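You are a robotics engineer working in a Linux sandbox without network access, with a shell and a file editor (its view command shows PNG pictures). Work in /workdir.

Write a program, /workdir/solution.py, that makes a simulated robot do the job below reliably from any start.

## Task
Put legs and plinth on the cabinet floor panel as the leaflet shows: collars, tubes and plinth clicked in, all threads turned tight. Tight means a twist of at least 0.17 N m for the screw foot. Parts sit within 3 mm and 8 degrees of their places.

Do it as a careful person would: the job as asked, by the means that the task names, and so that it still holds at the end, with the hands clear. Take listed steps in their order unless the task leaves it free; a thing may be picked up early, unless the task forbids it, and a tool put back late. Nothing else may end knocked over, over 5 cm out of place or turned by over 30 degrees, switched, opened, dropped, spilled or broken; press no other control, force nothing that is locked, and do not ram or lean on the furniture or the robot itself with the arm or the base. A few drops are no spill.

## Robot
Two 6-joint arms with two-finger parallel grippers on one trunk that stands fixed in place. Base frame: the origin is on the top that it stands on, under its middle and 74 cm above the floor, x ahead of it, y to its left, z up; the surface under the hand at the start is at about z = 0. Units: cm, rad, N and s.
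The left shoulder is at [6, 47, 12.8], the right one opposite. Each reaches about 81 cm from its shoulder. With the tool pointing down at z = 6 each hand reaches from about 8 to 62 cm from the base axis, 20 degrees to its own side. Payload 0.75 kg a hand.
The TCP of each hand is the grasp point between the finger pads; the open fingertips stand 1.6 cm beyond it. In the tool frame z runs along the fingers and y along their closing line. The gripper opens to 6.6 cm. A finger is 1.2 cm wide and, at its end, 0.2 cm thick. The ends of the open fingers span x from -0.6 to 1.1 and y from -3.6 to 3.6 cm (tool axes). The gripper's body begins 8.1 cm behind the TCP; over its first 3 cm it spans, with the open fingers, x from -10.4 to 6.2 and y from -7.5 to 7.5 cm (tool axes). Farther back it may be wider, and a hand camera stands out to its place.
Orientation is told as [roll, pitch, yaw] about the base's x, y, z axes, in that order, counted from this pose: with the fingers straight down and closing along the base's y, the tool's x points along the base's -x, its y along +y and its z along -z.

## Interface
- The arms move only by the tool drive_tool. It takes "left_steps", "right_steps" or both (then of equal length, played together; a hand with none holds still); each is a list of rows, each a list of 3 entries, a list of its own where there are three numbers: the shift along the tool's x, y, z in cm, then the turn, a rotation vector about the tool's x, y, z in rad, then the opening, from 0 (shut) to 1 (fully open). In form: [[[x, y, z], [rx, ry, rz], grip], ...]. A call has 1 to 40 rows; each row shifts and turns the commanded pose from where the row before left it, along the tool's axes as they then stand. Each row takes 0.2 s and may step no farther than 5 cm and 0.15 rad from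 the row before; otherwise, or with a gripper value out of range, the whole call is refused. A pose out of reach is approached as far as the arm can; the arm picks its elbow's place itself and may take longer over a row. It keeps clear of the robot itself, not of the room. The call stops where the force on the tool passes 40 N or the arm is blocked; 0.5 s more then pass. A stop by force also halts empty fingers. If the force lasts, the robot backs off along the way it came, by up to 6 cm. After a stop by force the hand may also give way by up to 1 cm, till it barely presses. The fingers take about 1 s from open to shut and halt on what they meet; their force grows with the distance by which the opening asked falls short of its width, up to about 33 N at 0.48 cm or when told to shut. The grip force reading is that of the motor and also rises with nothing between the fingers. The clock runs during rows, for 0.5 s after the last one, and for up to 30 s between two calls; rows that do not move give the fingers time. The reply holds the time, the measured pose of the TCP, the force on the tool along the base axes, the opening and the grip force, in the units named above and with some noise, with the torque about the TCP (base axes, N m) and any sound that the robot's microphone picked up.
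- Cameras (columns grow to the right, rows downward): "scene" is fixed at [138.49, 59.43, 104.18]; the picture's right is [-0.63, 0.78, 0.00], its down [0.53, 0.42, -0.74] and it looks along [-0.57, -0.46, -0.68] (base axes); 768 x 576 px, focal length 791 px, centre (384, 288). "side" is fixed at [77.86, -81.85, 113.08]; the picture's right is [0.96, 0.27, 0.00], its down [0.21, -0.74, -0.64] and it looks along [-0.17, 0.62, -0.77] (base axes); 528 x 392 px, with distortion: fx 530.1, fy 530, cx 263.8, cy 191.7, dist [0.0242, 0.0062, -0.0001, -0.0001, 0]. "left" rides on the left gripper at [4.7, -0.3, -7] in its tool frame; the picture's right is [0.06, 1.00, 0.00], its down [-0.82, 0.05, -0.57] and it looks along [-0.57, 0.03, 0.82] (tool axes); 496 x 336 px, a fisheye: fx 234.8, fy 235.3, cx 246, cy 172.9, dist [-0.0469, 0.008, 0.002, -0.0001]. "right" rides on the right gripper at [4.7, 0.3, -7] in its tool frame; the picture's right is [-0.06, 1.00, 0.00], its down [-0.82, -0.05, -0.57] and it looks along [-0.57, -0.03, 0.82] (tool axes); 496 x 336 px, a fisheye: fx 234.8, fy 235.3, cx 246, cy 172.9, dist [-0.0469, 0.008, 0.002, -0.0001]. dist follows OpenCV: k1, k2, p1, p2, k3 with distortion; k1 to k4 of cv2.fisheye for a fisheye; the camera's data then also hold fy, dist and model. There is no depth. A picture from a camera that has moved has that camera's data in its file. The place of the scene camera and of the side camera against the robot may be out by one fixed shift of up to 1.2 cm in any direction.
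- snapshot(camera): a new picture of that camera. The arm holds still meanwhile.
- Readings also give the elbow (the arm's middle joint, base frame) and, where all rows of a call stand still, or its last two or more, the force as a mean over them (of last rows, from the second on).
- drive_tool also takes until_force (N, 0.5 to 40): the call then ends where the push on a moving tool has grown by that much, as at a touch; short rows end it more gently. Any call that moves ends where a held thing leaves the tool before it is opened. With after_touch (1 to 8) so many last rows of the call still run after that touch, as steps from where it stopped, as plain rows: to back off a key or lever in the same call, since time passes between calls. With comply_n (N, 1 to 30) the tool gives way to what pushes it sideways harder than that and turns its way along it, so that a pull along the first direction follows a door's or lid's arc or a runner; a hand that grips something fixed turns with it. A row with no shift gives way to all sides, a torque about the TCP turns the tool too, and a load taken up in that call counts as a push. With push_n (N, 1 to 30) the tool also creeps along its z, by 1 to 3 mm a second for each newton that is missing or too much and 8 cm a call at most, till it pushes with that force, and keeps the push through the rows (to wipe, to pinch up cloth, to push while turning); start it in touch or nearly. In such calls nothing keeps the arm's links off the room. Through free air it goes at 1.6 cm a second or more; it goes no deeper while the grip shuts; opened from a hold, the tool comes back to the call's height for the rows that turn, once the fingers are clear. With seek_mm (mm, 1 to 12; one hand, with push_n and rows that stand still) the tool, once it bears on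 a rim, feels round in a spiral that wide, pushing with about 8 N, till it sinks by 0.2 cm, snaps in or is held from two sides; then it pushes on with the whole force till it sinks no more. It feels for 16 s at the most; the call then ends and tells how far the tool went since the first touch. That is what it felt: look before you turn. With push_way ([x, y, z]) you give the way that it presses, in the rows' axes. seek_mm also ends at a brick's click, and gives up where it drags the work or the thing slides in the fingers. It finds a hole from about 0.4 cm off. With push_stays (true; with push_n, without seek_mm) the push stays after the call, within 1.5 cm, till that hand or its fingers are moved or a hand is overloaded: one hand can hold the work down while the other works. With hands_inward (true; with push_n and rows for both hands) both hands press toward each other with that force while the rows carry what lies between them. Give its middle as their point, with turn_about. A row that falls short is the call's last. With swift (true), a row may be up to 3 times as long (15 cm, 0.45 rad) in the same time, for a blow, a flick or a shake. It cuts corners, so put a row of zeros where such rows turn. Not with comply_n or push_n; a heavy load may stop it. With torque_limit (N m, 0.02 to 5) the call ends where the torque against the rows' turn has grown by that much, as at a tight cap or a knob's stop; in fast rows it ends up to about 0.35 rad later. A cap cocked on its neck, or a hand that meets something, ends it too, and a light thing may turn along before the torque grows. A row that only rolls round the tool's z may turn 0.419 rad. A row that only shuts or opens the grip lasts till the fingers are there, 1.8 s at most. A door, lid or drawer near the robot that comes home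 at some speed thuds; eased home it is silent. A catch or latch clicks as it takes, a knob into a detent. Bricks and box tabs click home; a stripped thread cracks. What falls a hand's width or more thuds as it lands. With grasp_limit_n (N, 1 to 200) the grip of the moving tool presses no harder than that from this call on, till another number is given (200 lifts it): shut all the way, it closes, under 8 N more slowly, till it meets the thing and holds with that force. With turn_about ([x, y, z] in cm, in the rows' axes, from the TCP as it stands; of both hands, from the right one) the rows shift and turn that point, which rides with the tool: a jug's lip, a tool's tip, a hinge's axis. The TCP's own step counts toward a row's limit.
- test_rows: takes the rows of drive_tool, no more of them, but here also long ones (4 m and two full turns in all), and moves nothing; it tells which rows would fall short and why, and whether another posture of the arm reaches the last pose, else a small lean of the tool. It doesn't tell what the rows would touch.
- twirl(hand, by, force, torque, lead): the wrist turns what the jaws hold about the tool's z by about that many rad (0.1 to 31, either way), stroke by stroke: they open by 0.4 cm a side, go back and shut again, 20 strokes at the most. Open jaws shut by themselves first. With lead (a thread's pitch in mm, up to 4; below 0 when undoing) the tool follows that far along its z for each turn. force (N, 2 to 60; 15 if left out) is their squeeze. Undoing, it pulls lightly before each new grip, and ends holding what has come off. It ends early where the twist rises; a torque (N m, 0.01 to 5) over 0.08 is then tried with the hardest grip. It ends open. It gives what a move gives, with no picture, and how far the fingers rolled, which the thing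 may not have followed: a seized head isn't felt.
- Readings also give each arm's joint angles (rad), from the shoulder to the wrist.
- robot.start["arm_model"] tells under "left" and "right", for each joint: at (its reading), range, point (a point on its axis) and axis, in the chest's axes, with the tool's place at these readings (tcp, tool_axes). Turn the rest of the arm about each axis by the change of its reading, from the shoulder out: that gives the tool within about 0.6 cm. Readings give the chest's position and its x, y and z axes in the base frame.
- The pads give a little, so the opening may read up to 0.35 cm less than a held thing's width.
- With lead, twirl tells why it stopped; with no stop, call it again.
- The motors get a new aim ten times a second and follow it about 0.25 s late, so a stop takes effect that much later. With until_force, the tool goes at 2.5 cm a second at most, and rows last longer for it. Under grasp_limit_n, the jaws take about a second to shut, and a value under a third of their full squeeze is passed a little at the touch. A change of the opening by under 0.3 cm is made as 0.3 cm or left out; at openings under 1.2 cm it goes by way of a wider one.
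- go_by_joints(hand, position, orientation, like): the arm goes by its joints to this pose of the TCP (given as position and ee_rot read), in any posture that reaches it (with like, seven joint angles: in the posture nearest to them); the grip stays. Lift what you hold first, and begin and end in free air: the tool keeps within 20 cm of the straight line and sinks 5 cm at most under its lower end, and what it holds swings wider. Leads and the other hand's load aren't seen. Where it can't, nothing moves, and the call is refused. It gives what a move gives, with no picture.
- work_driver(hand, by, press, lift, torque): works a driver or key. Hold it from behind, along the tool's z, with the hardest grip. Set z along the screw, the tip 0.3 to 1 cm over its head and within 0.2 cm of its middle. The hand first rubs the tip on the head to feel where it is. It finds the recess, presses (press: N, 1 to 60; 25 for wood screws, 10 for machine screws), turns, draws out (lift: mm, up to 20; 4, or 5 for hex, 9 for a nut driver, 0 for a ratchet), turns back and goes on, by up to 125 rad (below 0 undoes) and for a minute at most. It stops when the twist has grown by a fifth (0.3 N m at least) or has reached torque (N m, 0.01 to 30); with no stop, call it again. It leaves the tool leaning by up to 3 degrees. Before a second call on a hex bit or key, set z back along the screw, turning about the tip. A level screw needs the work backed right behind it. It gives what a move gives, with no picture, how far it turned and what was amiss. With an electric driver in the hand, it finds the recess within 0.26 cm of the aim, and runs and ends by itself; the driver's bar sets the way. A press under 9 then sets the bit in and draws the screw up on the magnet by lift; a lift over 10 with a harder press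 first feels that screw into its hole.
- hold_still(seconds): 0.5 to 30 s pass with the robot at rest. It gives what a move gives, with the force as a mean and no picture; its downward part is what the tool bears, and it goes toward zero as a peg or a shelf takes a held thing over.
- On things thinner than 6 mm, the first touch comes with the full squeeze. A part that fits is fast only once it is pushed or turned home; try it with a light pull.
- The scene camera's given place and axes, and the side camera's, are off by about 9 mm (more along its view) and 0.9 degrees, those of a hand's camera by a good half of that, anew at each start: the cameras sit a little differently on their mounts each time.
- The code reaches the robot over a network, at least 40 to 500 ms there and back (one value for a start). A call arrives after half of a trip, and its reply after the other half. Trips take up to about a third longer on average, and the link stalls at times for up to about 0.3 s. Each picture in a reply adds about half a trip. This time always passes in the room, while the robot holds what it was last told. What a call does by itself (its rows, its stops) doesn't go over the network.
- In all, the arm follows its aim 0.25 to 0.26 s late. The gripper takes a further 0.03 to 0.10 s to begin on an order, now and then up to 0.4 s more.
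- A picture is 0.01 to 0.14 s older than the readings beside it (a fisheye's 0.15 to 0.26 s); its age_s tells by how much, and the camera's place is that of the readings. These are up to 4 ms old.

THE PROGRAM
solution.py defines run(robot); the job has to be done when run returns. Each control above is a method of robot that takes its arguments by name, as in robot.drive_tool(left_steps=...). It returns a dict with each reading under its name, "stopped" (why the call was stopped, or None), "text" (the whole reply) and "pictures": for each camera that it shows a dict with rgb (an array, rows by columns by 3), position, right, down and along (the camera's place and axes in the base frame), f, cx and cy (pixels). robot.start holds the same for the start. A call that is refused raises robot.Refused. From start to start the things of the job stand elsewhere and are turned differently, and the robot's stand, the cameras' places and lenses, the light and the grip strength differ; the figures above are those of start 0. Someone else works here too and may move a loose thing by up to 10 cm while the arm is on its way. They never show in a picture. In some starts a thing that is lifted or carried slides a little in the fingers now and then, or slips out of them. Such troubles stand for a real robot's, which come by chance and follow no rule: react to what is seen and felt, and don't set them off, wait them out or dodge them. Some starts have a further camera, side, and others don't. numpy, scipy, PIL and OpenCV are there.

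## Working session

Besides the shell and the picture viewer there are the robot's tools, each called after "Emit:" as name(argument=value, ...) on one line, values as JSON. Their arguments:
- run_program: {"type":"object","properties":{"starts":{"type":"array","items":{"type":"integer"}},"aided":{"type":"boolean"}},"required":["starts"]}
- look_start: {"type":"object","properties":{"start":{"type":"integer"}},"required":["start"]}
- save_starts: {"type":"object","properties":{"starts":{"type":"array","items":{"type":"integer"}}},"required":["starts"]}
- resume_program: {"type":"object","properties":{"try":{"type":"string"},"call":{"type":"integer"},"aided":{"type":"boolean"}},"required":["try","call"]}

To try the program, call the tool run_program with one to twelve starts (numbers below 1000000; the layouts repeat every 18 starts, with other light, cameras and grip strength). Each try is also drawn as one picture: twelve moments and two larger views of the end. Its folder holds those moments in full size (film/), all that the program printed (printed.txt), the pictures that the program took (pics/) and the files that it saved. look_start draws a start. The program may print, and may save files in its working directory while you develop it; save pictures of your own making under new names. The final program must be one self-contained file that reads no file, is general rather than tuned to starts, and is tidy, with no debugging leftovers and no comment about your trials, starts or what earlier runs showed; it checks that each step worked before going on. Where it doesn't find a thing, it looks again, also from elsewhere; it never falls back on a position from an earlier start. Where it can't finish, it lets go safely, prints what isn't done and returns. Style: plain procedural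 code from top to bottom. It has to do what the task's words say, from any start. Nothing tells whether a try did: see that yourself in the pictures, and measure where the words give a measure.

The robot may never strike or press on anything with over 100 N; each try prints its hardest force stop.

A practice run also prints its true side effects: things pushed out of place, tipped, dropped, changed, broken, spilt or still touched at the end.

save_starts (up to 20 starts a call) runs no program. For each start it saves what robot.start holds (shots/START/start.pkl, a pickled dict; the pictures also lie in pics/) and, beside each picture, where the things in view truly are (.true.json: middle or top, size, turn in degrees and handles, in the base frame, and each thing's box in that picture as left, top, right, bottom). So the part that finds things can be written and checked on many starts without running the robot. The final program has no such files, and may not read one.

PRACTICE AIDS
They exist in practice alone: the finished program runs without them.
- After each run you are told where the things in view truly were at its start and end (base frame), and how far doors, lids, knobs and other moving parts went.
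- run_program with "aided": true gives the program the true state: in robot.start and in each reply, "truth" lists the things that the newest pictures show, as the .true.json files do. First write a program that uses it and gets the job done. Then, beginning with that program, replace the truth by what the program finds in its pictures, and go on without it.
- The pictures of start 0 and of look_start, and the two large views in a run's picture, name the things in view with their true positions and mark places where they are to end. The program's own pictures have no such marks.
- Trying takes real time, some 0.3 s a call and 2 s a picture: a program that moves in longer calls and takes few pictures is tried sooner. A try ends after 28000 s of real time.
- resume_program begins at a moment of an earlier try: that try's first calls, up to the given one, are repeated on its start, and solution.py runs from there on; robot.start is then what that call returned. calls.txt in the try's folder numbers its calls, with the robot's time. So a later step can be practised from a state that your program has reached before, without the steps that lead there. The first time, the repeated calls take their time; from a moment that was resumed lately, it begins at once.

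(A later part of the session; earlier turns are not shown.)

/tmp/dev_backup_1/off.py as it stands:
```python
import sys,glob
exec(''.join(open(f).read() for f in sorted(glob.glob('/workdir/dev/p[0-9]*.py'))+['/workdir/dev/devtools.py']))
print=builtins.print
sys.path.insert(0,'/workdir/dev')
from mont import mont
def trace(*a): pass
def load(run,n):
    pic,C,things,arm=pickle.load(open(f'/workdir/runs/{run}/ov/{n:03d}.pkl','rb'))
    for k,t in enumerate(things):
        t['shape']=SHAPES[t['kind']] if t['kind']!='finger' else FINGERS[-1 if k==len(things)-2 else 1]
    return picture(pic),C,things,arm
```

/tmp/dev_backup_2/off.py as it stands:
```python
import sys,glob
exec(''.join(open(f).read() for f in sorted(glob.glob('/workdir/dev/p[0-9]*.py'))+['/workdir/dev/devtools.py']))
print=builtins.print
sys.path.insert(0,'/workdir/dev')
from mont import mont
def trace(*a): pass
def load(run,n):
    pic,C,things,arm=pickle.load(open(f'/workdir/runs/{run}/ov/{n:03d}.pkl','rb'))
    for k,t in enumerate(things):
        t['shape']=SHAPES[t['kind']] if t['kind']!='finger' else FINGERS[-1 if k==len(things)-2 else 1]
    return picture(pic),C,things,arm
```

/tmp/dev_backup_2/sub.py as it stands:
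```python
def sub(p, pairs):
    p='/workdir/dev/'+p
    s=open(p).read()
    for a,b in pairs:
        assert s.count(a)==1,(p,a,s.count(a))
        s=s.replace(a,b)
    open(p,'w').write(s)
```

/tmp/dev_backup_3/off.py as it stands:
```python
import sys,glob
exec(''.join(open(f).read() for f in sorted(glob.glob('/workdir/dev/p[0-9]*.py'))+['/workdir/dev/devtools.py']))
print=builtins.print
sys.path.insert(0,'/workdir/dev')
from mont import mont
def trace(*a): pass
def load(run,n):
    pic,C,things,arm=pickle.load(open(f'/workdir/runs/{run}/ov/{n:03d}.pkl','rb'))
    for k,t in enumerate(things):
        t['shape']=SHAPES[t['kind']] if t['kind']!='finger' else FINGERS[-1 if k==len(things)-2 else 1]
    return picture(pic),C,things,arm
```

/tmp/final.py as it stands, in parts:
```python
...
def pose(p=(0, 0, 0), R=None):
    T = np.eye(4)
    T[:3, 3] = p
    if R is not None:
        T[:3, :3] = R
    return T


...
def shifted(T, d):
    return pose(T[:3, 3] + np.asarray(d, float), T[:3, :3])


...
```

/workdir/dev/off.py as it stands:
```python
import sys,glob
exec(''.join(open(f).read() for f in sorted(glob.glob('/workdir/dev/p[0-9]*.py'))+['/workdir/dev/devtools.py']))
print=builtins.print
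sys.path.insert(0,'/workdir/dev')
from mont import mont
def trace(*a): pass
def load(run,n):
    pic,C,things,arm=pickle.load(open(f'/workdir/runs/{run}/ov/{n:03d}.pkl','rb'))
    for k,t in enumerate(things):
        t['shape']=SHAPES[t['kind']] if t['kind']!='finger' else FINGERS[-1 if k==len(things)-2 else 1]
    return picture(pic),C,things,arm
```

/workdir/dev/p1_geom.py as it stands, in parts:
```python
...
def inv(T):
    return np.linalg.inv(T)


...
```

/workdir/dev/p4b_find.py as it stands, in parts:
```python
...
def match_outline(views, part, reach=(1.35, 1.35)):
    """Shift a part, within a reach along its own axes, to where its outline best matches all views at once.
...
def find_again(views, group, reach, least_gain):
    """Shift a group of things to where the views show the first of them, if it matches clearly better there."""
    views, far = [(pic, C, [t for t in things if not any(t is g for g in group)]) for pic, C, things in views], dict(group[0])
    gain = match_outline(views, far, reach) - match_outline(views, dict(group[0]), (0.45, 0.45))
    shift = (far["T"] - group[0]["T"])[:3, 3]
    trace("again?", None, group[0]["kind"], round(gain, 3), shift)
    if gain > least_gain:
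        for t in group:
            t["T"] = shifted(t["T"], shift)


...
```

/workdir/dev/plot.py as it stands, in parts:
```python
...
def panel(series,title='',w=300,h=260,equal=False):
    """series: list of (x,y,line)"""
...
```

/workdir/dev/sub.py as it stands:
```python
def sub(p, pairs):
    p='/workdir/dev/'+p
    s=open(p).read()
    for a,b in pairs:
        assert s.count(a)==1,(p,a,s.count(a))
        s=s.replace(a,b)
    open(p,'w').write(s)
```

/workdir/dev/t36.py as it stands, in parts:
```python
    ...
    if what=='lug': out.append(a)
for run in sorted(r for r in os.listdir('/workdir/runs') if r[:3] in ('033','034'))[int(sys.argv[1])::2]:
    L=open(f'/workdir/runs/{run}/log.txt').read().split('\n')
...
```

```bash
cd /workdir; python3 - <<'E'
import sys; sys.path.insert(0,'dev')
from sub import sub
sub('p4b_find.py',[('''    gain = match_outline(views, far, reach) - match_outline(views, dict(group[0]), (0.45, 0.45))
''','''    gain = [match_outline(views, far, reach) for _ in range(3)][-1] - match_outline(views, dict(group[0]), (0.45, 0.45))
''')])
E
cd dev; sed -i 's/^for run in sorted(r for/import off; off.trace=trace\nfor run in sorted(r for/' t36.py; (python3 t36.py 0 > /tmp/a.txt 2>&1 &) ; python3 t36.py 1 > /tmp/b.txt 2>&1; sleep 20; cat /tmp/a.txt /tmp/b.txt
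```

```text
  1    | h0 was    -0 true    -8 err   0.3   355 0.58  0.32 | h2 was    -1 true    44 err   1.5    45 0.55  0.06
  1    | h0 was    -2 true    -9 err   0.4   355 0.65  0.35 | h2 was     0 true     0 err   0.3     0 0.42  0.42
  1    | h0 was    -0 true     0 err  -0.4     0 0.62  0.62 | h2 was     0 true    -2 err   0.8   355 0.47  0.40
  1    | h0 was     0 true     0 err  -0.0     0 0.65  0.65 | h2 was    -1 true    -2 err   0.8     0 0.48  0.48
  1    | h0 was     1 true     0 err   0.5     0 0.67  0.67 | h2 was    -1 true    -2 err   0.4     0 0.48  0.48
  1    | h0 was     1 true     0 err   0.5     0 0.64  0.64 | h2 was    -1 true    -2 err   0.7     0 0.49  0.49
  1    | h0 was     0 true     0 err  -0.1     0 0.62  0.62 | h2 was    -1 true    -2 err   0.6     0 0.48  0.48
  1    | h0 was     0 true     0 err   0.3     0 0.66  0.66 | h2 was    -2 true    -2 err   0.4     0 0.54  0.54
  1 P  | h0 was     0 true     0 err  -0.0     0 0.33  0.33 | h2 was    -1 true    -2 err  -1.1   355 0.29  0.23
 11    | h0 was     2 true   -60 err   0.3   300 0.59  0.05 | h2 was    -0 true    99 err   0.7   100 0.37  0.09
 11    | h0 was   -58 true   -60 err   0.4     0 0.62  0.62 | h2 was    53 true    52 err   1.4     0 0.57  0.57
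 11    | h0 was   -37 true   -38 err   0.4     0 0.62  0.62 | h2 was    53 true    52 err   0.8     0 0.53  0.53
 11    | h0 was   -37 true   -38 err   0.5     0 0.61  0.61 | h2 was    -1 true    -1 err   0.6     0 0.45  0.45
 11    | h0 was     2 true     1 err  -0.0     0 0.63  0.63 | h2 was    -0 true    -1 err   0.9     0 0.47  0.47
 11    | h0 was     1 true     1 err  -0.3     0 0.59  0.59 | h2 was    -0 true    -1 err   0.8     0 0.46  0.46
 11 P  | h0 was     1 true    -1 err   0.1     0 0.21  0.21 | h2 was    -0 true    -1 err  -0.4   355 0.27  0.25
 16    | h0 was     0 true   170 err   0.5   170 0.58  0.04 | h2 was    -0 true     7 err   1.5    10 0.42  0.23
 16    | h0 was   123 true   125 err   0.4     0 0.55  0.55 | h2 was     6 true     7 err   1.1     0 0.44  0.44
 16    | h0 was    78 true    79 err   0.9     0 0.56  0.56 | h2 was     8 true     7 err   1.0     0 0.47  0.47
 16    | h0 was    33 true    34 err  -0.2     0 0.69  0.69 | h2 was     8 true     7 err   1.0     0 0.44  0.44
 16    | h0 was     1 true     0 err   0.1     0 0.62  0.62 | h2 was     8 true     7 err   1.0     0 0.44  0.44
 16    | h0 was     0 true     0 err  -0.1     0 0.64  0.64 | h2 was    -0 true    -1 err   0.5     0 0.45  0.45
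 16    | h0 was    -0 true     0 err  -0.0     0 0.58  0.58 | h2 was    -0 true     0 err   0.6     0 0.44  0.44
 16    | h0 was    -0 true     0 err   0.2     0 0.52  0.52 | h2 was     0 true     0 err   0.8     0 0.42  0.42
 16    | h0 was     0 true     0 err   0.0     0 0.54  0.54 | h2 was     0 true     0 err   0.7     0 0.46  0.46
 16    | h0 was     0 true     0 err   0.1     0 0.51  0.51 | h2 was     0 true     0 err   0.6     0 0.46  0.46
 21    | h2 was    -0 true   -85 err   0.2   275 0.48  0.06 | h0 was     1 true    19 err   1.1    20 0.55  0.12
 21    | h2 was   -42 true   -43 err   0.5     0 0.55  0.55 | h0 was    20 true    19 err   0.9     0 0.64  0.64
 21    | h2 was    -0 true     0 err  -0.4     0 0.47  0.47 | h0 was    20 true    19 err   0.9     0 0.59  0.59
 21    | h2 was    -0 true     0 err  -0.4     0 0.43  0.43 | h0 was     1 true     0 err   0.4     0 0.55  0.55
 21    | h2 was    -1 true     0 err  -0.6     0 0.49  0.49 | h0 was     0 true     0 err   0.3     0 0.57  0.57
 21    | h2 was     1 true    10 err   0.2    10 0.42  0.26 | h0 was     0 true     0 err   0.7     0 0.55  0.55
 21 P  | h2 was    -1 true    18 err   0.8    20 0.47  0.02 | h0 was     1 true    -2 err  -0.2   355 0.26  0.24
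 10    | h0 was     0 true  -108 err   3.5!! 255 0.44  0.07 | h2 was     0 true    25 err   0.4    25 0.52  0.15
 10    | h0 was   -62 true   -62 err  -0.1     0 0.67  0.67 | h2 was    25 true    25 err   0.7     0 0.56  0.56
 10    | h0 was   -36 true   -38 err   0.2     0 0.59  0.59 | h2 was    26 true    25 err   0.3     0 0.63  0.63
 10    | h0 was     0 true     1 err  -0.1     0 0.64  0.64 | h2 was    25 true    25 err   0.4     0 0.63  0.63
 10    | h0 was     6 true     1 err  -0.1   355 0.64  0.38 | h2 was    -0 true    -1 err   0.4     0 0.50  0.50
 10    | h0 was     1 true     1 err   0.0     0 0.67  0.67 | h2 was    -1 true    -1 err   1.1     0 0.51  0.51
 10 P  | h0 was     1 true     0 err   0.3     0 0.23  0.23 | h2 was     0 true    -2 err   0.9   355 0.36  0.30
 15    | h2 was    -0 true   -45 err   0.8   315 0.48  0.07 | h0 was     2 true    79 err   0.7    80 0.54  0.06
 15    | h2 was   -46 true   -45 err   0.5     0 0.44  0.44 | h0 was    31 true    31 err   0.0     0 0.72  0.72
 15    | h2 was     1 true     1 err   0.1     0 0.52  0.52 | h0 was    31 true    31 err   0.2     0 0.71  0.71
 15    | h2 was     1 true     1 err  -0.0     0 0.49  0.49 | h0 was    -0 true    -1 err   0.4     0 0.62  0.62
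 15 P  | h2 was     1 true     0 err   0.7     0 0.29  0.29 | h0 was    -1 true    -1 err   0.2     0 0.26  0.26
 19    | h0 was     1 true   -24 err  -0.1   335 0.56  0.16 | h2 was     0 true  -149 err   0.0   210 0.50  0.14
 19    | h0 was   -25 true   -24 err  -0.1     0 0.61  0.61 | h2 was  -100 true  -103 err   1.0     0 0.43  0.43
 19    | h0 was   -24 true   -24 err  -0.0     0 0.58  0.58 | h2 was   -57 true   -57 err   0.4     0 0.58  0.58
 19    | h0 was   -24 true   -24 err   0.1     0 0.67  0.67 | h2 was   -10 true   -11 err   0.1     0 0.45  0.45
 19    | h0 was     1 true     0 err  -0.1     0 0.55  0.55 | h2 was   -11 true   -56 err   0.6   315 0.59 -0.00
 19    | h0 was    -0 true     0 err  -0.3     0 0.64  0.64 | h2 was    -9 true   -10 err   0.2     0 0.39  0.39
 19    | h0 was    -0 true     0 err  -0.2     0 0.58  0.58 | h2 was    -0 true     0 err   0.3     0 0.39  0.39
 19    | h0 was    -0 true   -46 err  -0.4   315 0.59  0.03 | h2 was     0 true    -9 err  -0.4   350 0.48  0.19
 19    | h0 was    -0 true     0 err  -0.4     0 0.60  0.60 | h2 was   -10 true   -10 err   0.9     0 0.47  0.47
 19    | h0 was    -0 true     0 err  -0.3     0 0.59  0.59 | h2 was     0 true     1 err   0.0     0 0.41  0.41
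 19    | h0 was    -0 true     0 err  -0.6     0 0.59  0.59 | h2 was     1 true     1 err   0.2     0 0.43  0.43
 19    | h0 was    -1 true     0 err  -0.3     0 0.62  0.62 | h2 was     1 true     1 err  -0.1     0 0.42  0.42
 19    | h0 was    -0 true     0 err  -0.3     0 0.63  0.63 | h2 was     1 true     1 err  -0.2     0 0.45  0.45
 22    | h2 was     0 true   -10 err   0.5   350 0.46  0.17 | h0 was    -0 true    47 err   0.5    50 0.60  0.03
 22    | h2 was   -11 true   -10 err   0.8     0 0.45  0.45 | h0 was     1 true     0 err   0.3     0 0.61  0.61
 22    | h2 was    -0 true     0 err  -0.2     0 0.44  0.44 | h0 was     0 true     0 err   0.2     0 0.54  0.54
 22 P  | h2 was     0 true     0 err  -0.0   355 0.25  0.15 | h0 was     0 true     0 err  -0.2     0 0.29  0.29
```

```bash
cd /workdir/dev; cat > t37.py <<'E'
from off import *
import off,re,time
out=[]
def trace(what,arm,*a):
    if what=='again?': out.append(a)
off.trace=trace
for run in sorted(r for r in os.listdir('/workdir/runs') if r[:3] in ('033','034'))[int(sys.argv[1])::2]:
    L=open(f'/workdir/runs/{run}/log.txt').read()
    if 'lug' not in L or not run.startswith('034'): continue
    L=L.split('again? plinth')[0]
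    ns=[int(n) for n in re.findall(r'  look #(\d+)',L)][-3:]
    res=[]
    for dy in (0,1,-2.5,6):
        V=[load(run,n) for n in ns]
        things=V[-1][2][:-2]; panel=things[0]; B=things[1]['T']
        views=[(pic,panel['T']@inv(th[0]['T'])@C,things+[t for t in th if t['kind']=='finger']) for pic,C,th,_ in V]
        things[2]['T']=things[2]['T']@pose([0,dy,0])
        find_again(views,[things[2]],(0.45,10.5),0.04)
        res.append(f"{dy}: gain {out[-1][1]:.3f} y={(inv(B)@things[2]['T'])[1,3]:.2f}")
    for d in ((0,0),(2,1),(-3,6)):
        pic,C,things,_=load(run,ns[0]); T0=things[0]['T']
        g=[things[0]]+[t for t in things if 'hole' in t]
        for t in g: t['T']=shifted(t['T'],np.r_[d,0])
        t0=time.time(); find_again([(pic,C,things)],g,(10.5,10.5),0.1)
        res.append(f"P{d}: {out[-1][1]:.2f} {(things[0]['T']-T0)[:2,3]} {time.time()-t0:.0f}s")
    print(run[9:],*res,sep=' | ')
E
(python3 t37.py 0 > /tmp/a.txt 2>&1 &) ; python3 t37.py 1 > /tmp/b.txt 2>&1; sleep 20; cat /tmp/a.txt /tmp/b.txt
```

```text
1 | 0: gain -0.008 y=0.03 | 1: gain 0.095 y=0.13 | -2.5: gain 0.205 y=0.08 | 6: gain 0.279 y=0.18 | P(0, 0): 0.03 [0. 0.] 4s | P(2, 1): 0.44 [ 0.04 -0.33] 4s | P(-3, 6): 0.54 [ 0.1  -0.33] 4s
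11 | 0: gain -0.015 y=0.03 | 1: gain 0.099 y=0.13 | -2.5: gain 0.187 y=0.08 | 6: gain 0.248 y=0.18 | P(0, 0): -0.00 [0. 0.] 4s | P(2, 1): 0.40 [-0.11 -0.04] 4s | P(-3, 6): 0.57 [-0.03 -0.02] 3s
16 | 0: gain 0.205 y=-0.02 | 1: gain 0.191 y=0.08 | -2.5: gain 0.213 y=0.03 | 6: gain 0.187 y=-0.02 | P(0, 0): 0.00 [0. 0.] 5s | P(2, 1): 0.53 [0.06 0.23] 4s | P(-3, 6): 0.60 [0.06 0.18] 4s
21 | 0: gain 0.000 y=-0.01 | 1: gain 0.129 y=-0.06 | -2.5: gain 0.186 y=-0.11 | 6: gain 0.258 y=-0.01 | P(0, 0): -0.00 [0. 0.] 5s | P(2, 1): 0.44 [0.18 0.14] 5s | P(-3, 6): 0.50 [0.18 0.09] 5s
10 | 0: gain -0.006 y=0.02 | 1: gain 0.137 y=0.12 | -2.5: gain 0.177 y=0.07 | 6: gain 0.260 y=0.17 | P(0, 0): -0.00 [0. 0.] 5s | P(2, 1): 0.54 [ 0.05 -0.06] 5s | P(-3, 6): 0.58 [0.02 0.16] 5s
15 | 0: gain -0.011 y=-0.02 | 1: gain 0.117 y=-0.07 | -2.5: gain 0.207 y=-0.12 | 6: gain 0.290 y=-0.17 | P(0, 0): -0.00 [0. 0.] 5s | P(2, 1): 0.52 [-0.1   0.11] 4s | P(-3, 6): 0.58 [-0.02  0.14] 5s
19 | 0: gain 0.187 y=0.15 | 1: gain 0.169 y=0.25 | -2.5: gain 0.178 y=0.20 | 6: gain 0.158 y=0.15 | P(0, 0): 0.00 [0. 0.] 4s | P(2, 1): 0.50 [0.04 0.12] 5s | P(-3, 6): 0.56 [0.1  0.12] 5s
22 | 0: gain -0.002 y=0.03 | 1: gain 0.073 y=-0.02 | -2.5: gain 0.168 y=-0.07 | 6: gain 0.244 y=0.03 | P(0, 0): 0.00 [0. 0.] 5s | P(2, 1): 0.47 [-0.1   0.25] 5s | P(-3, 6): 0.54 [-0.01  0.29] 4s
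```

```bash
cd /workdir; cat dev/final.py; cat dev/head.txt; python3 dev/final.py; wc solution.py; grep -n -i -E "trace|# dev|start [0-9]|trial|debug|truth" solution.py | head; cat dev/p7_plan.py dev/p8t_screw.py
```

```text
# builds the tidy program: final.py [out]
import glob,sys,re,ast
src=''.join(open(f).read() for f in sorted(glob.glob('/workdir/dev/p[0-9]*.py')))
lines=[l for l in src.split('\n') if not l.strip().startswith('trace(') and not l.endswith('# dev')]
src='\n'.join(lines)
src=re.sub(r'\n*(# -{20,} [^\n]*)\n+',r'\n\n\n\1\n\n',src)
src=re.sub(r'(# -{20,} [^\n]*)\n\n(def |class )',r'\1\n\n\2',src)
src=open('/workdir/dev/head.txt').read()+src.lstrip('\n').rstrip('\n')+'\n'
ast.parse(src); assert not re.search(r'(?<!np\.)trace\(',src)
open(sys.argv[1] if len(sys.argv)>1 else '/workdir/solution.py','w').write(src)
print(len(src.split('\n')),'lines')
"""Fit four legs and the plinth to the cabinet floor panel.

The kit's parts are modelled as simple solids and fitted to the edges in the cameras' pictures. Each picture from a hand
also corrects the model of that arm, whose joints are soft. Collars, tubes and the plinth are pressed till they click,
clips are slid over their tubes, and feet are turned down till they bear the twist that is asked for.
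"""
1930 lines
 1929 12234 90820 solution.py
192:def hull(points, colour, traced=True):
197:    return {"planes": np.unique(h.equations.round(5), axis=0), "edges": edges if traced else [], "colour": colour,
201:def box(x, y, z, colour, traced=True):
202:    return hull([(a, b, c) for a in x for b in y for c in z], colour, traced)
830:    if np.trace(spread[3:, 3:]) > 0.015 ** 2:
864:def traced_share(pic, C, things, part):
887:            or traced_share(*view, part) > (0.4 if part["kind"] == "plinth" else 0.6))

# ---------------------------------------------------------------- choosing how to hold a part

PAD = pose([0.3, 0, 0.8])
GRIP_AT = {"collar": [0, 0, 2.9], "tube": [0, 0, 4.2], "foot": [0, 0, 3.6], "clip": [0, 0, 1.15], "plinth": [-2.2, 0, 5.3]}
GRIP_WIDTH = {"collar": 4.26, "tube": 3.33, "foot": 5.1, "clip": 4.48, "plinth": 1.2}
ROUND = ("collar", "tube", "foot")
# Over the panel's face: where a part's origin meets its seat, and where it ends.
MOUTH = {"collar": 0.0, "tube": 2.36, "clip": 8.54, "foot": 8.54, "plinth": 3.96}
HOME = {"collar": -1.0, "tube": 0.4, "clip": 2.36, "foot": 5.9, "plinth": 2.7}
SOCKET = np.array([-3.4, 0, 0])
TILTS = np.arange(0, 1.01, 0.1)
AZIMUTHS = np.radians(np.arange(0, 360, 7.5))
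FULL_STRETCH = 59.6
# What one more carry weighs against an awkward grip.
DETOUR = 1.8


def opening(kind):
    return min(FULL_WIDTH, GRIP_WIDTH[kind] + 1.8)


def grasp_poses(kind, where, azimuths, tilts):
    azimuths, tilts = np.broadcast_arrays(azimuths, tilts)
    T = np.tile(pose(put(where, GRIP_AT[kind])), (azimuths.size, 1, 1))
    T[:, :3, :3] = approach(yaw_of(where) + azimuths.ravel(), tilts.ravel())
    return (T @ inv(PAD)).reshape(azimuths.shape + (4, 4))


def least_distance(things, T, points):
    return distance(things, points @ T[:, :3, :3].transpose(0, 2, 1) + T[:, None, :3, 3]).min(1)


def hand_clearance(things, T, width):
    """For tool poses: how far the fingers' blades stay from what stands about, and the rest of the hand from everything."""
    near = [t for t in things if distance([t], T[:, :3, 3]).min() < 16]
    blades = np.vstack([BLADE_POINTS + [0, width / 2, 0], BLADE_POINTS * [1, -1, 1] - [0, width / 2, 0]])
    standing = [t for t in near if t["kind"] not in ("panel", "board") and distance([t], T[:1, :3, 3])[0] < 8]
    return np.minimum(least_distance(standing, T, blades), least_distance(near, T, hand_points(width, False)))


def grasp_costs(job, arm, part, where, rise=3.0, without=()):
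    """How awkward it is to hold a part at a pose, by azimuth from its own x axis and by tilt; the hand must also rise."""
    kind, p = part["kind"], where[:3, 3]
    T = grasp_poses(kind, where, AZIMUTHS[:, None], TILTS)
    spare = FULL_STRETCH - np.maximum(stretch(arm, T), stretch(arm, T + pose(rise * UP) - np.eye(4)))
    swing, bent = wrap(yaw_of(where) + AZIMUTHS[:, None] - bearing(arm, p)), wrist_bend(arm, T)
    elbow = elbow_clearance(job, arm, T)
    ok = (spare > 0) & (np.abs(swing) < 1.25) & (bent > 0.22) & (elbow > 1.8)
    if kind == "plinth":
        ok &= np.abs(np.cos(AZIMUTHS[:, None])) < 0.01
    cost = np.full(spare.shape, np.inf)
    if ok.any():
        things = [t for t in obstacles(job, part, *without) if "hole" not in t or np.linalg.norm(t["T"][:2, 3] - p[:2]) > 1]
        clear = hand_clearance(things, T[ok], opening(kind))
        if kind == "clip":
            feet = [t for t in job["things"] if t["kind"] == "foot" and "hole" in t]
            clear = np.minimum(clear, 2 * hand_clearance([thing("lug", where)] + feet, T[ok], GRIP_WIDTH[kind]) + 0.6)
        if kind == "plinth":
            clear = np.minimum(clear, least_distance([thing(kind, where)], T[ok], BODY_POINTS))
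        cost[ok] = np.where(clear > 0.3, 1.5 * np.maximum(2.0 - clear, 0) ** 2 + 0.25 * np.maximum(3.0 - spare[ok], 0) ** 2, np.inf)
    return cost + 0.5 * swing ** 2 + 0.6 * (TILTS - 0.25) ** 2 + 15 * np.maximum(0.45 - bent, 0) ** 2 + 0.4 * np.maximum(3.5 - elbow, 0) ** 2


def both_hands(job, part, where, **options):
    return np.array([grasp_costs(job, job["arms"][hand], part, where, **options) for hand in HANDS])


def by_grip(kind, costs):
    """Costs by what stays the same during a carry: the hand, the tilt and, unless the part is round, the azimuth."""
    return costs.min(-2, keepdims=True) if kind in ROUND else costs


def least_by_grip(kind, stops):
    return np.min([by_grip(kind, costs) for _, costs in stops], 0)


def cheapest_carry(job, part, here, goal, there):
    """The best way to take a part to a pose, given the costs of holding it where it is and there."""
    total = here + by_grip(part["kind"], there)
    h, i, k = np.unravel_index(total.argmin(), total.shape)
    j = there[h, :, k].argmin() if part["kind"] in ROUND else i
    return {"arm": job["arms"][HANDS[h]], "part": part, "goal": goal, "cost": total.min(),
            "tilt": TILTS[k], "from": AZIMUTHS[i], "to": AZIMUTHS[j], "grip": (h, i, k)}


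def loose_parts(job, kind=None):
    return [t for t in job["things"] if t["kind"] in GRIP_AT and kind in (None, t["kind"]) and "hole" not in t]


def free_spots(job, part, points):
    """The poses, at those of the points, where a part can stand apart from the others."""
    P = footing(job, points)
    others = [dict(t, shape=t["shape"][3:]) if t is job["board"] else t for t in obstacles(job, part, job["panel"])]
    free = np.min([distance(others, P + h * UP) for h in (0.5, 3.5)], 0) > 4.5
    return [pose(p, rot(UP * yaw_of(part["T"]))) for p in P[free]]


def spots_on_panel(job, part):
    points = np.array([(x, y, 0) for x in np.arange(-7.5, 6, 2.0) for y in np.arange(-8, 6.1, 1.4)])
    return free_spots(job, part, put(job["panel"]["T"], points[np.linalg.norm(points[:, None] - HOLES, axis=2).min(1) > 5]))


def spots_aside(job, part):
    """Free poses on the mat beside the panel, and on the table beside the board."""
    points = [(x, side * y, 0) for x in np.arange(-16, 9, 4.0) for y in (26, 31, 36.5, 44.5) for side in (-1, 1)]
    return free_spots(job, part, put(job["board"]["T"], points))


def relays(job, part, at_goal):
    """Stops on the panel where a part can change hands or be gripped anew, with their costs up to the goal by one more stop at most."""
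    kind, spots = part["kind"], []
    for spot in spots_on_panel(job, part):
        at_spot = both_hands(job, part, spot)
        for steps in [0] if kind in ROUND else range(len(AZIMUTHS)):
            spots.append((nudged(spot, np.r_[0, 0, 0, UP * steps * AZIMUTHS[1]]), np.roll(at_spot, -steps, 1)))
    stops = []
    for _ in range(2):
        onward = least_by_grip(kind, [(None, at_goal)] + stops)
        stops = [(spot, costs + DETOUR + (costs + onward).min()) for spot, costs in spots]
    return stops


def plan_clearing(job, parts, onward, to_beat):
    """The carry that takes a neighbour out of the way of one of the parts, if that brings the whole cost under `to_beat`."""
    options = []
    for count in (1, 2):
        for part in parts:
            near = [t for t in loose_parts(job) if t["kind"] in KIT and t is not part and not apart(t["T"][:3, 3], [part], 14)]
            for others in itertools.combinations(near, count):
                after = (both_hands(job, part, part["T"], without=others) + onward).min() + count * DETOUR
                if after < to_beat:
                    costs = [both_hands(job, other, other["T"]).min() for other in others]
                    options.append((after + min(costs), part, others, others[np.argmin(costs)]))
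        if np.isfinite(min([to_beat] + [option[0] for option in options])):
            break
    cost, part, others, other = min(options, key=lambda option: option[0], default=(np.inf, None, None, None))
    if not cost < to_beat:
        return None
    source, here, carries = other["T"], both_hands(job, other, other["T"]), []
    for spot in spots_aside(job, other):
        there = both_hands(job, other, spot)
        carry = cheapest_carry(job, other, here, spot, there)
        if carry["cost"] < to_beat:
            other["T"] = spot
            carry["cost"] += (both_hands(job, part, part["T"], without=[t for t in others if t is not other]) + onward).min()
            carry["cost"] += 0.3 * sum(min((both_hands(job, t, t["T"]) + onward).min(), 8) for t in parts if t is not part)
            carry["cost"] += 0.3 * np.minimum(there.min((0, 1))[::3], 3).sum()
            other["T"] = source
            carries.append(carry)
    return min((carry for carry in carries if np.isfinite(carry["cost"])), key=lambda carry: carry["cost"], default=None)


def plan_putting_down(job, carry):
    """The way to the handiest place where a part can be left as it is held; the plinth goes back in its stand."""
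    part, here = carry["part"], np.full((len(HANDS), len(AZIMUTHS), len(TILTS)), np.inf)
    here[carry["grip"]] = 0
    spots = [carry["source"]] if part["kind"] == "plinth" else spots_on_panel(job, part) + spots_aside(job, part)
    carries = [cheapest_carry(job, part, here, spot, both_hands(job, part, spot)) for spot in spots]
    return min(carries + [dict(carry, goal=carry["source"], to=carry["from"], cost=1e3)], key=lambda c: c["cost"])


def next_carry(job, parts, goal):
    """The next carry on the way of one of the parts to the goal: there, to a stop on the panel, or of a neighbour."""
    if not parts:
        raise Setback("a part is not to be found")
    kind = parts[0]["kind"]
    at_goal = both_hands(job, parts[0], goal, rise=MOUTH[kind] - HOME[kind] + 1)
    heres = [both_hands(job, part, part["T"]) for part in parts]
    stops = [(goal, at_goal)]
    if (np.array(heres) + by_grip(kind, at_goal)).min() > DETOUR and kind != "plinth":
        stops += relays(job, parts[0], at_goal)
    carry = min((cheapest_carry(job, part, here, *stop) for part, here in zip(parts, heres) for stop in stops), key=lambda c: c["cost"])
    onward = least_by_grip(kind, stops)
    if carry["cost"] > onward.min() + DETOUR:
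        carry = plan_clearing(job, parts, onward, carry["cost"]) or carry
    if not np.isfinite(carry["cost"]):
        raise Setback(f"no hand can take a {kind} to its place")
    return dict(carry, last=carry["goal"] is goal)


# ---------------------------------------------------------------- screwing a foot down

THREAD = 0.9
# How far a foot is counted to sink for each radian of a stroke: a little less than its thread's pitch gives.
FALL = 0.95 * 0.3 / (2 * np.pi)
SEATED = 0.25
TIGHT = 0.23
LIGHT_SQUEEZES = (6, 9, 12)
TIGHT_SQUEEZES = (14, 14, 14, 14, 15, 15, 16, 16, 16)
# Where the foot's rim lies between the pads during a stroke, from the usual grip point, in the tool's axes.
RIM_GRIP = np.array([0.25, 0, 0.1])
# How far at most a stroke draws the panel back toward where it first lay.
PULL = 0.6


def plan_strokes(job, foot):
    """The arm, the tilt and the azimuths, falling, of the longest stroke round a foot that stays clear and has reach to spare."""
    options = []
    for arm in job["arms"].values():
        out = bearing(arm, foot["T"][:3, 3])
        farther = shifted(foot["T"], [np.cos(out), np.sin(out), 0])
        cost = np.maximum(grasp_costs(job, arm, foot, farther, 0), grasp_costs(job, arm, foot, shifted(foot["T"], -THREAD * UP), 0))
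        cost += 4 * np.maximum(cost - 2.6, 0)
        first = int(round((out - yaw_of(foot["T"])) / AZIMUTHS[1])) + 8
        order = np.arange(first, first - 17, -1)
        for tilt, costs in zip(TILTS, cost[order % len(AZIMUTHS)].T):
            options += [(b - a - 1.5 * costs[a:b].max(), arm, tilt, order[a:b] * AZIMUTHS[1])
                        for a in range(14) for b in range(a + 4, 18) if np.isfinite(costs[a:b].max())]
    if not options:
        raise Setback("no hand can turn a foot")
    return max(options, key=lambda o: o[0])[1:]


def rim_pose(foot, azimuth, tilt):
    return grasp_poses("foot", foot["T"], azimuth, tilt) @ pose(-RIM_GRIP)


def height_left(job, foot):
    """How far a foot is believed still to have to go down."""
    return foot["T"][2, 3] - seat(job, "foot", foot["hole"])[2, 3]


def swing(job, arm, foot, azimuth, tilt, squeeze=0, pull=np.zeros(3)):
    """Go round a foot to an azimuth, with open fingers or gripping it and moving it by `pull` on the way."""
    along = tool_pose(arm)[:3, 1]
    way = wrap(yaw_of(foot["T"]) + azimuth + np.pi / 2 - np.arctan2(along[1], along[0]))
    qs = [arm["q"]]
    for f in np.linspace(0, 1, int(abs(way) / 0.135) + 2)[1:]:
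        qs.append(solve(arm, shifted(rim_pose(foot, azimuth - (1 - f) * way, tilt), f * pull), qs[-1]))
    arm["grip"] = float(squeeze == 0)
    rows = rows_through(arm, [], 1) + rows_through(arm, leading_aims(arm, qs), 1, 1.3)
    return play(job, arm, rows, grasp_limit_n=squeeze or 200)


def stroke(job, arm, foot, azimuths, tilt, squeeze, most_pull=0):
    """Look, line the open fingers up round a foot, turn it through the azimuths and swing back.

    On the way the foot is drawn by up to `most_pull` toward where its leg first stood, so that the panel does not creep.
    Returns the twist at the stroke's end as the last joint bears it, or nan if the fingers had no proper hold."""
    unsettle_panel(job)
    look(job, arm)
    trace("height", arm, round(height_left(job, foot), 3), "panel", job["panel"]["T"][:2, 3] - job["panel_at_first"][:2, 3], round(np.degrees(yaw_of(job["panel"]["T"]) - yaw_of(job["panel_at_first"])), 1))
    trim(job, arm, PAD, rim_pose(foot, azimuths[0], tilt) @ PAD, np.array([0.25, 0.25, 0.25, 0.04, 0.04, 0.1]), tries=3)
    pull = (put(job["panel_at_first"], HOLES[foot["hole"]]) - foot["T"][:3, 3]) * [1, 1, 0]
    pull *= min(0.4, most_pull / (np.linalg.norm(pull) + 1e-9))
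    reply = swing(job, arm, foot, azimuths[-1], tilt, squeeze, pull)
    trace("stroke", arm, squeeze, arm["width"], reply[arm["hand"] + "_moment"], gap(rim_pose(foot, azimuths[-1], tilt), tool_pose(arm))[:3])
    held, axis = grips(arm, "foot") and not reply["stopped"], read_pose(reply, arm["hand"])[:3, 2]
    swing(job, arm, foot, azimuths[0], tilt)
    return reply[arm["hand"] + "_moment"] @ axis / axis[2] if held or not squeeze else np.nan


def run_down(job, arm, foot, azimuths, tilt, squeeze):
    """Give a foot as many turns as its thread still takes, with a light squeeze that slips at the thread's end."""
    swing(job, arm, foot, azimuths[0], tilt)
    misses = 0
    while height_left(job, foot) > 1e-3:
        if np.isfinite(stroke(job, arm, foot, azimuths, tilt, squeeze, PULL)):
            foot["T"] = shifted(foot["T"], -UP * min(FALL * (azimuths[0] - azimuths[-1]), height_left(job, foot)))
        else:
            misses += 1
        if misses > 3:
            raise Setback("the fingers miss a foot's rim")


def tighten(job, arm, foot, azimuths, tilt):
    """Make strokes under which the fingers slip, till two have met enough twist beyond what the empty hand reads.

    Returns the lesser of those twists, or zero."""
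    swing(job, arm, foot, azimuths[0], tilt)
    idle, twists = np.mean([stroke(job, arm, foot, azimuths, tilt, 0) for _ in range(2)]), []
    for squeeze in TIGHT_SQUEEZES:
        twist = stroke(job, arm, foot, azimuths, tilt, squeeze) - idle
        trace("tight", arm, squeeze, twist)
        if twist > TIGHT:
            twists.append(twist)
        if len(twists) == 2:
            return min(twists)
    return 0.0


def measure_foot(job, foot):
    """Measure with the fixed camera how high a foot stands in its tube."""
    unsettle_panel(job)
    refit(look_from_afar(job, "scene"), foot, covariance([0.03, 0.03, 0.6], 1e-3), (6, 4, 3, 2, 2))
    trace("measured", None, round(height_left(job, foot), 3), foot["seen"])
    height = HOME["foot"] + np.clip(height_left(job, foot), 0, THREAD)
    foot["T"] = pose(seat(job, "foot", foot["hole"], height)[:3, 3], foot["T"][:3, :3])


def screw_down(job, foot):
    """Run a foot down its thread by long strokes, tighten it by short ones, and see that it is down. Returns the twist."""
    for squeeze in LIGHT_SQUEEZES:
        arm, tilt, azimuths = plan_strokes(job, foot)
        trace("strokes", arm, arm["hand"], tilt, wrap(azimuths[[0, -1]] + yaw_of(foot["T"])))
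        middle = len(azimuths) // 2
        make_way(job, arm)
        arm["grip"] = 1.0
        travel(job, arm, above(arm, rim_pose(foot, azimuths[middle], tilt), 3))
        unsettle_panel(job)
        look(job, arm)
        follow(job, arm, line_to(arm, rim_pose(foot, azimuths[middle], tilt)))
        run_down(job, arm, foot, azimuths, tilt, squeeze)
        twist = tighten(job, arm, foot, azimuths[max(middle - 2, 0):middle + 3], tilt)
        lift_clear(job, arm)
        park(job, arm)
        measure_foot(job, foot)
        if twist and height_left(job, foot) < SEATED:
            return twist
        trace("again", arm, twist, height_left(job, foot))
    raise Setback("a foot does not get tight")
```

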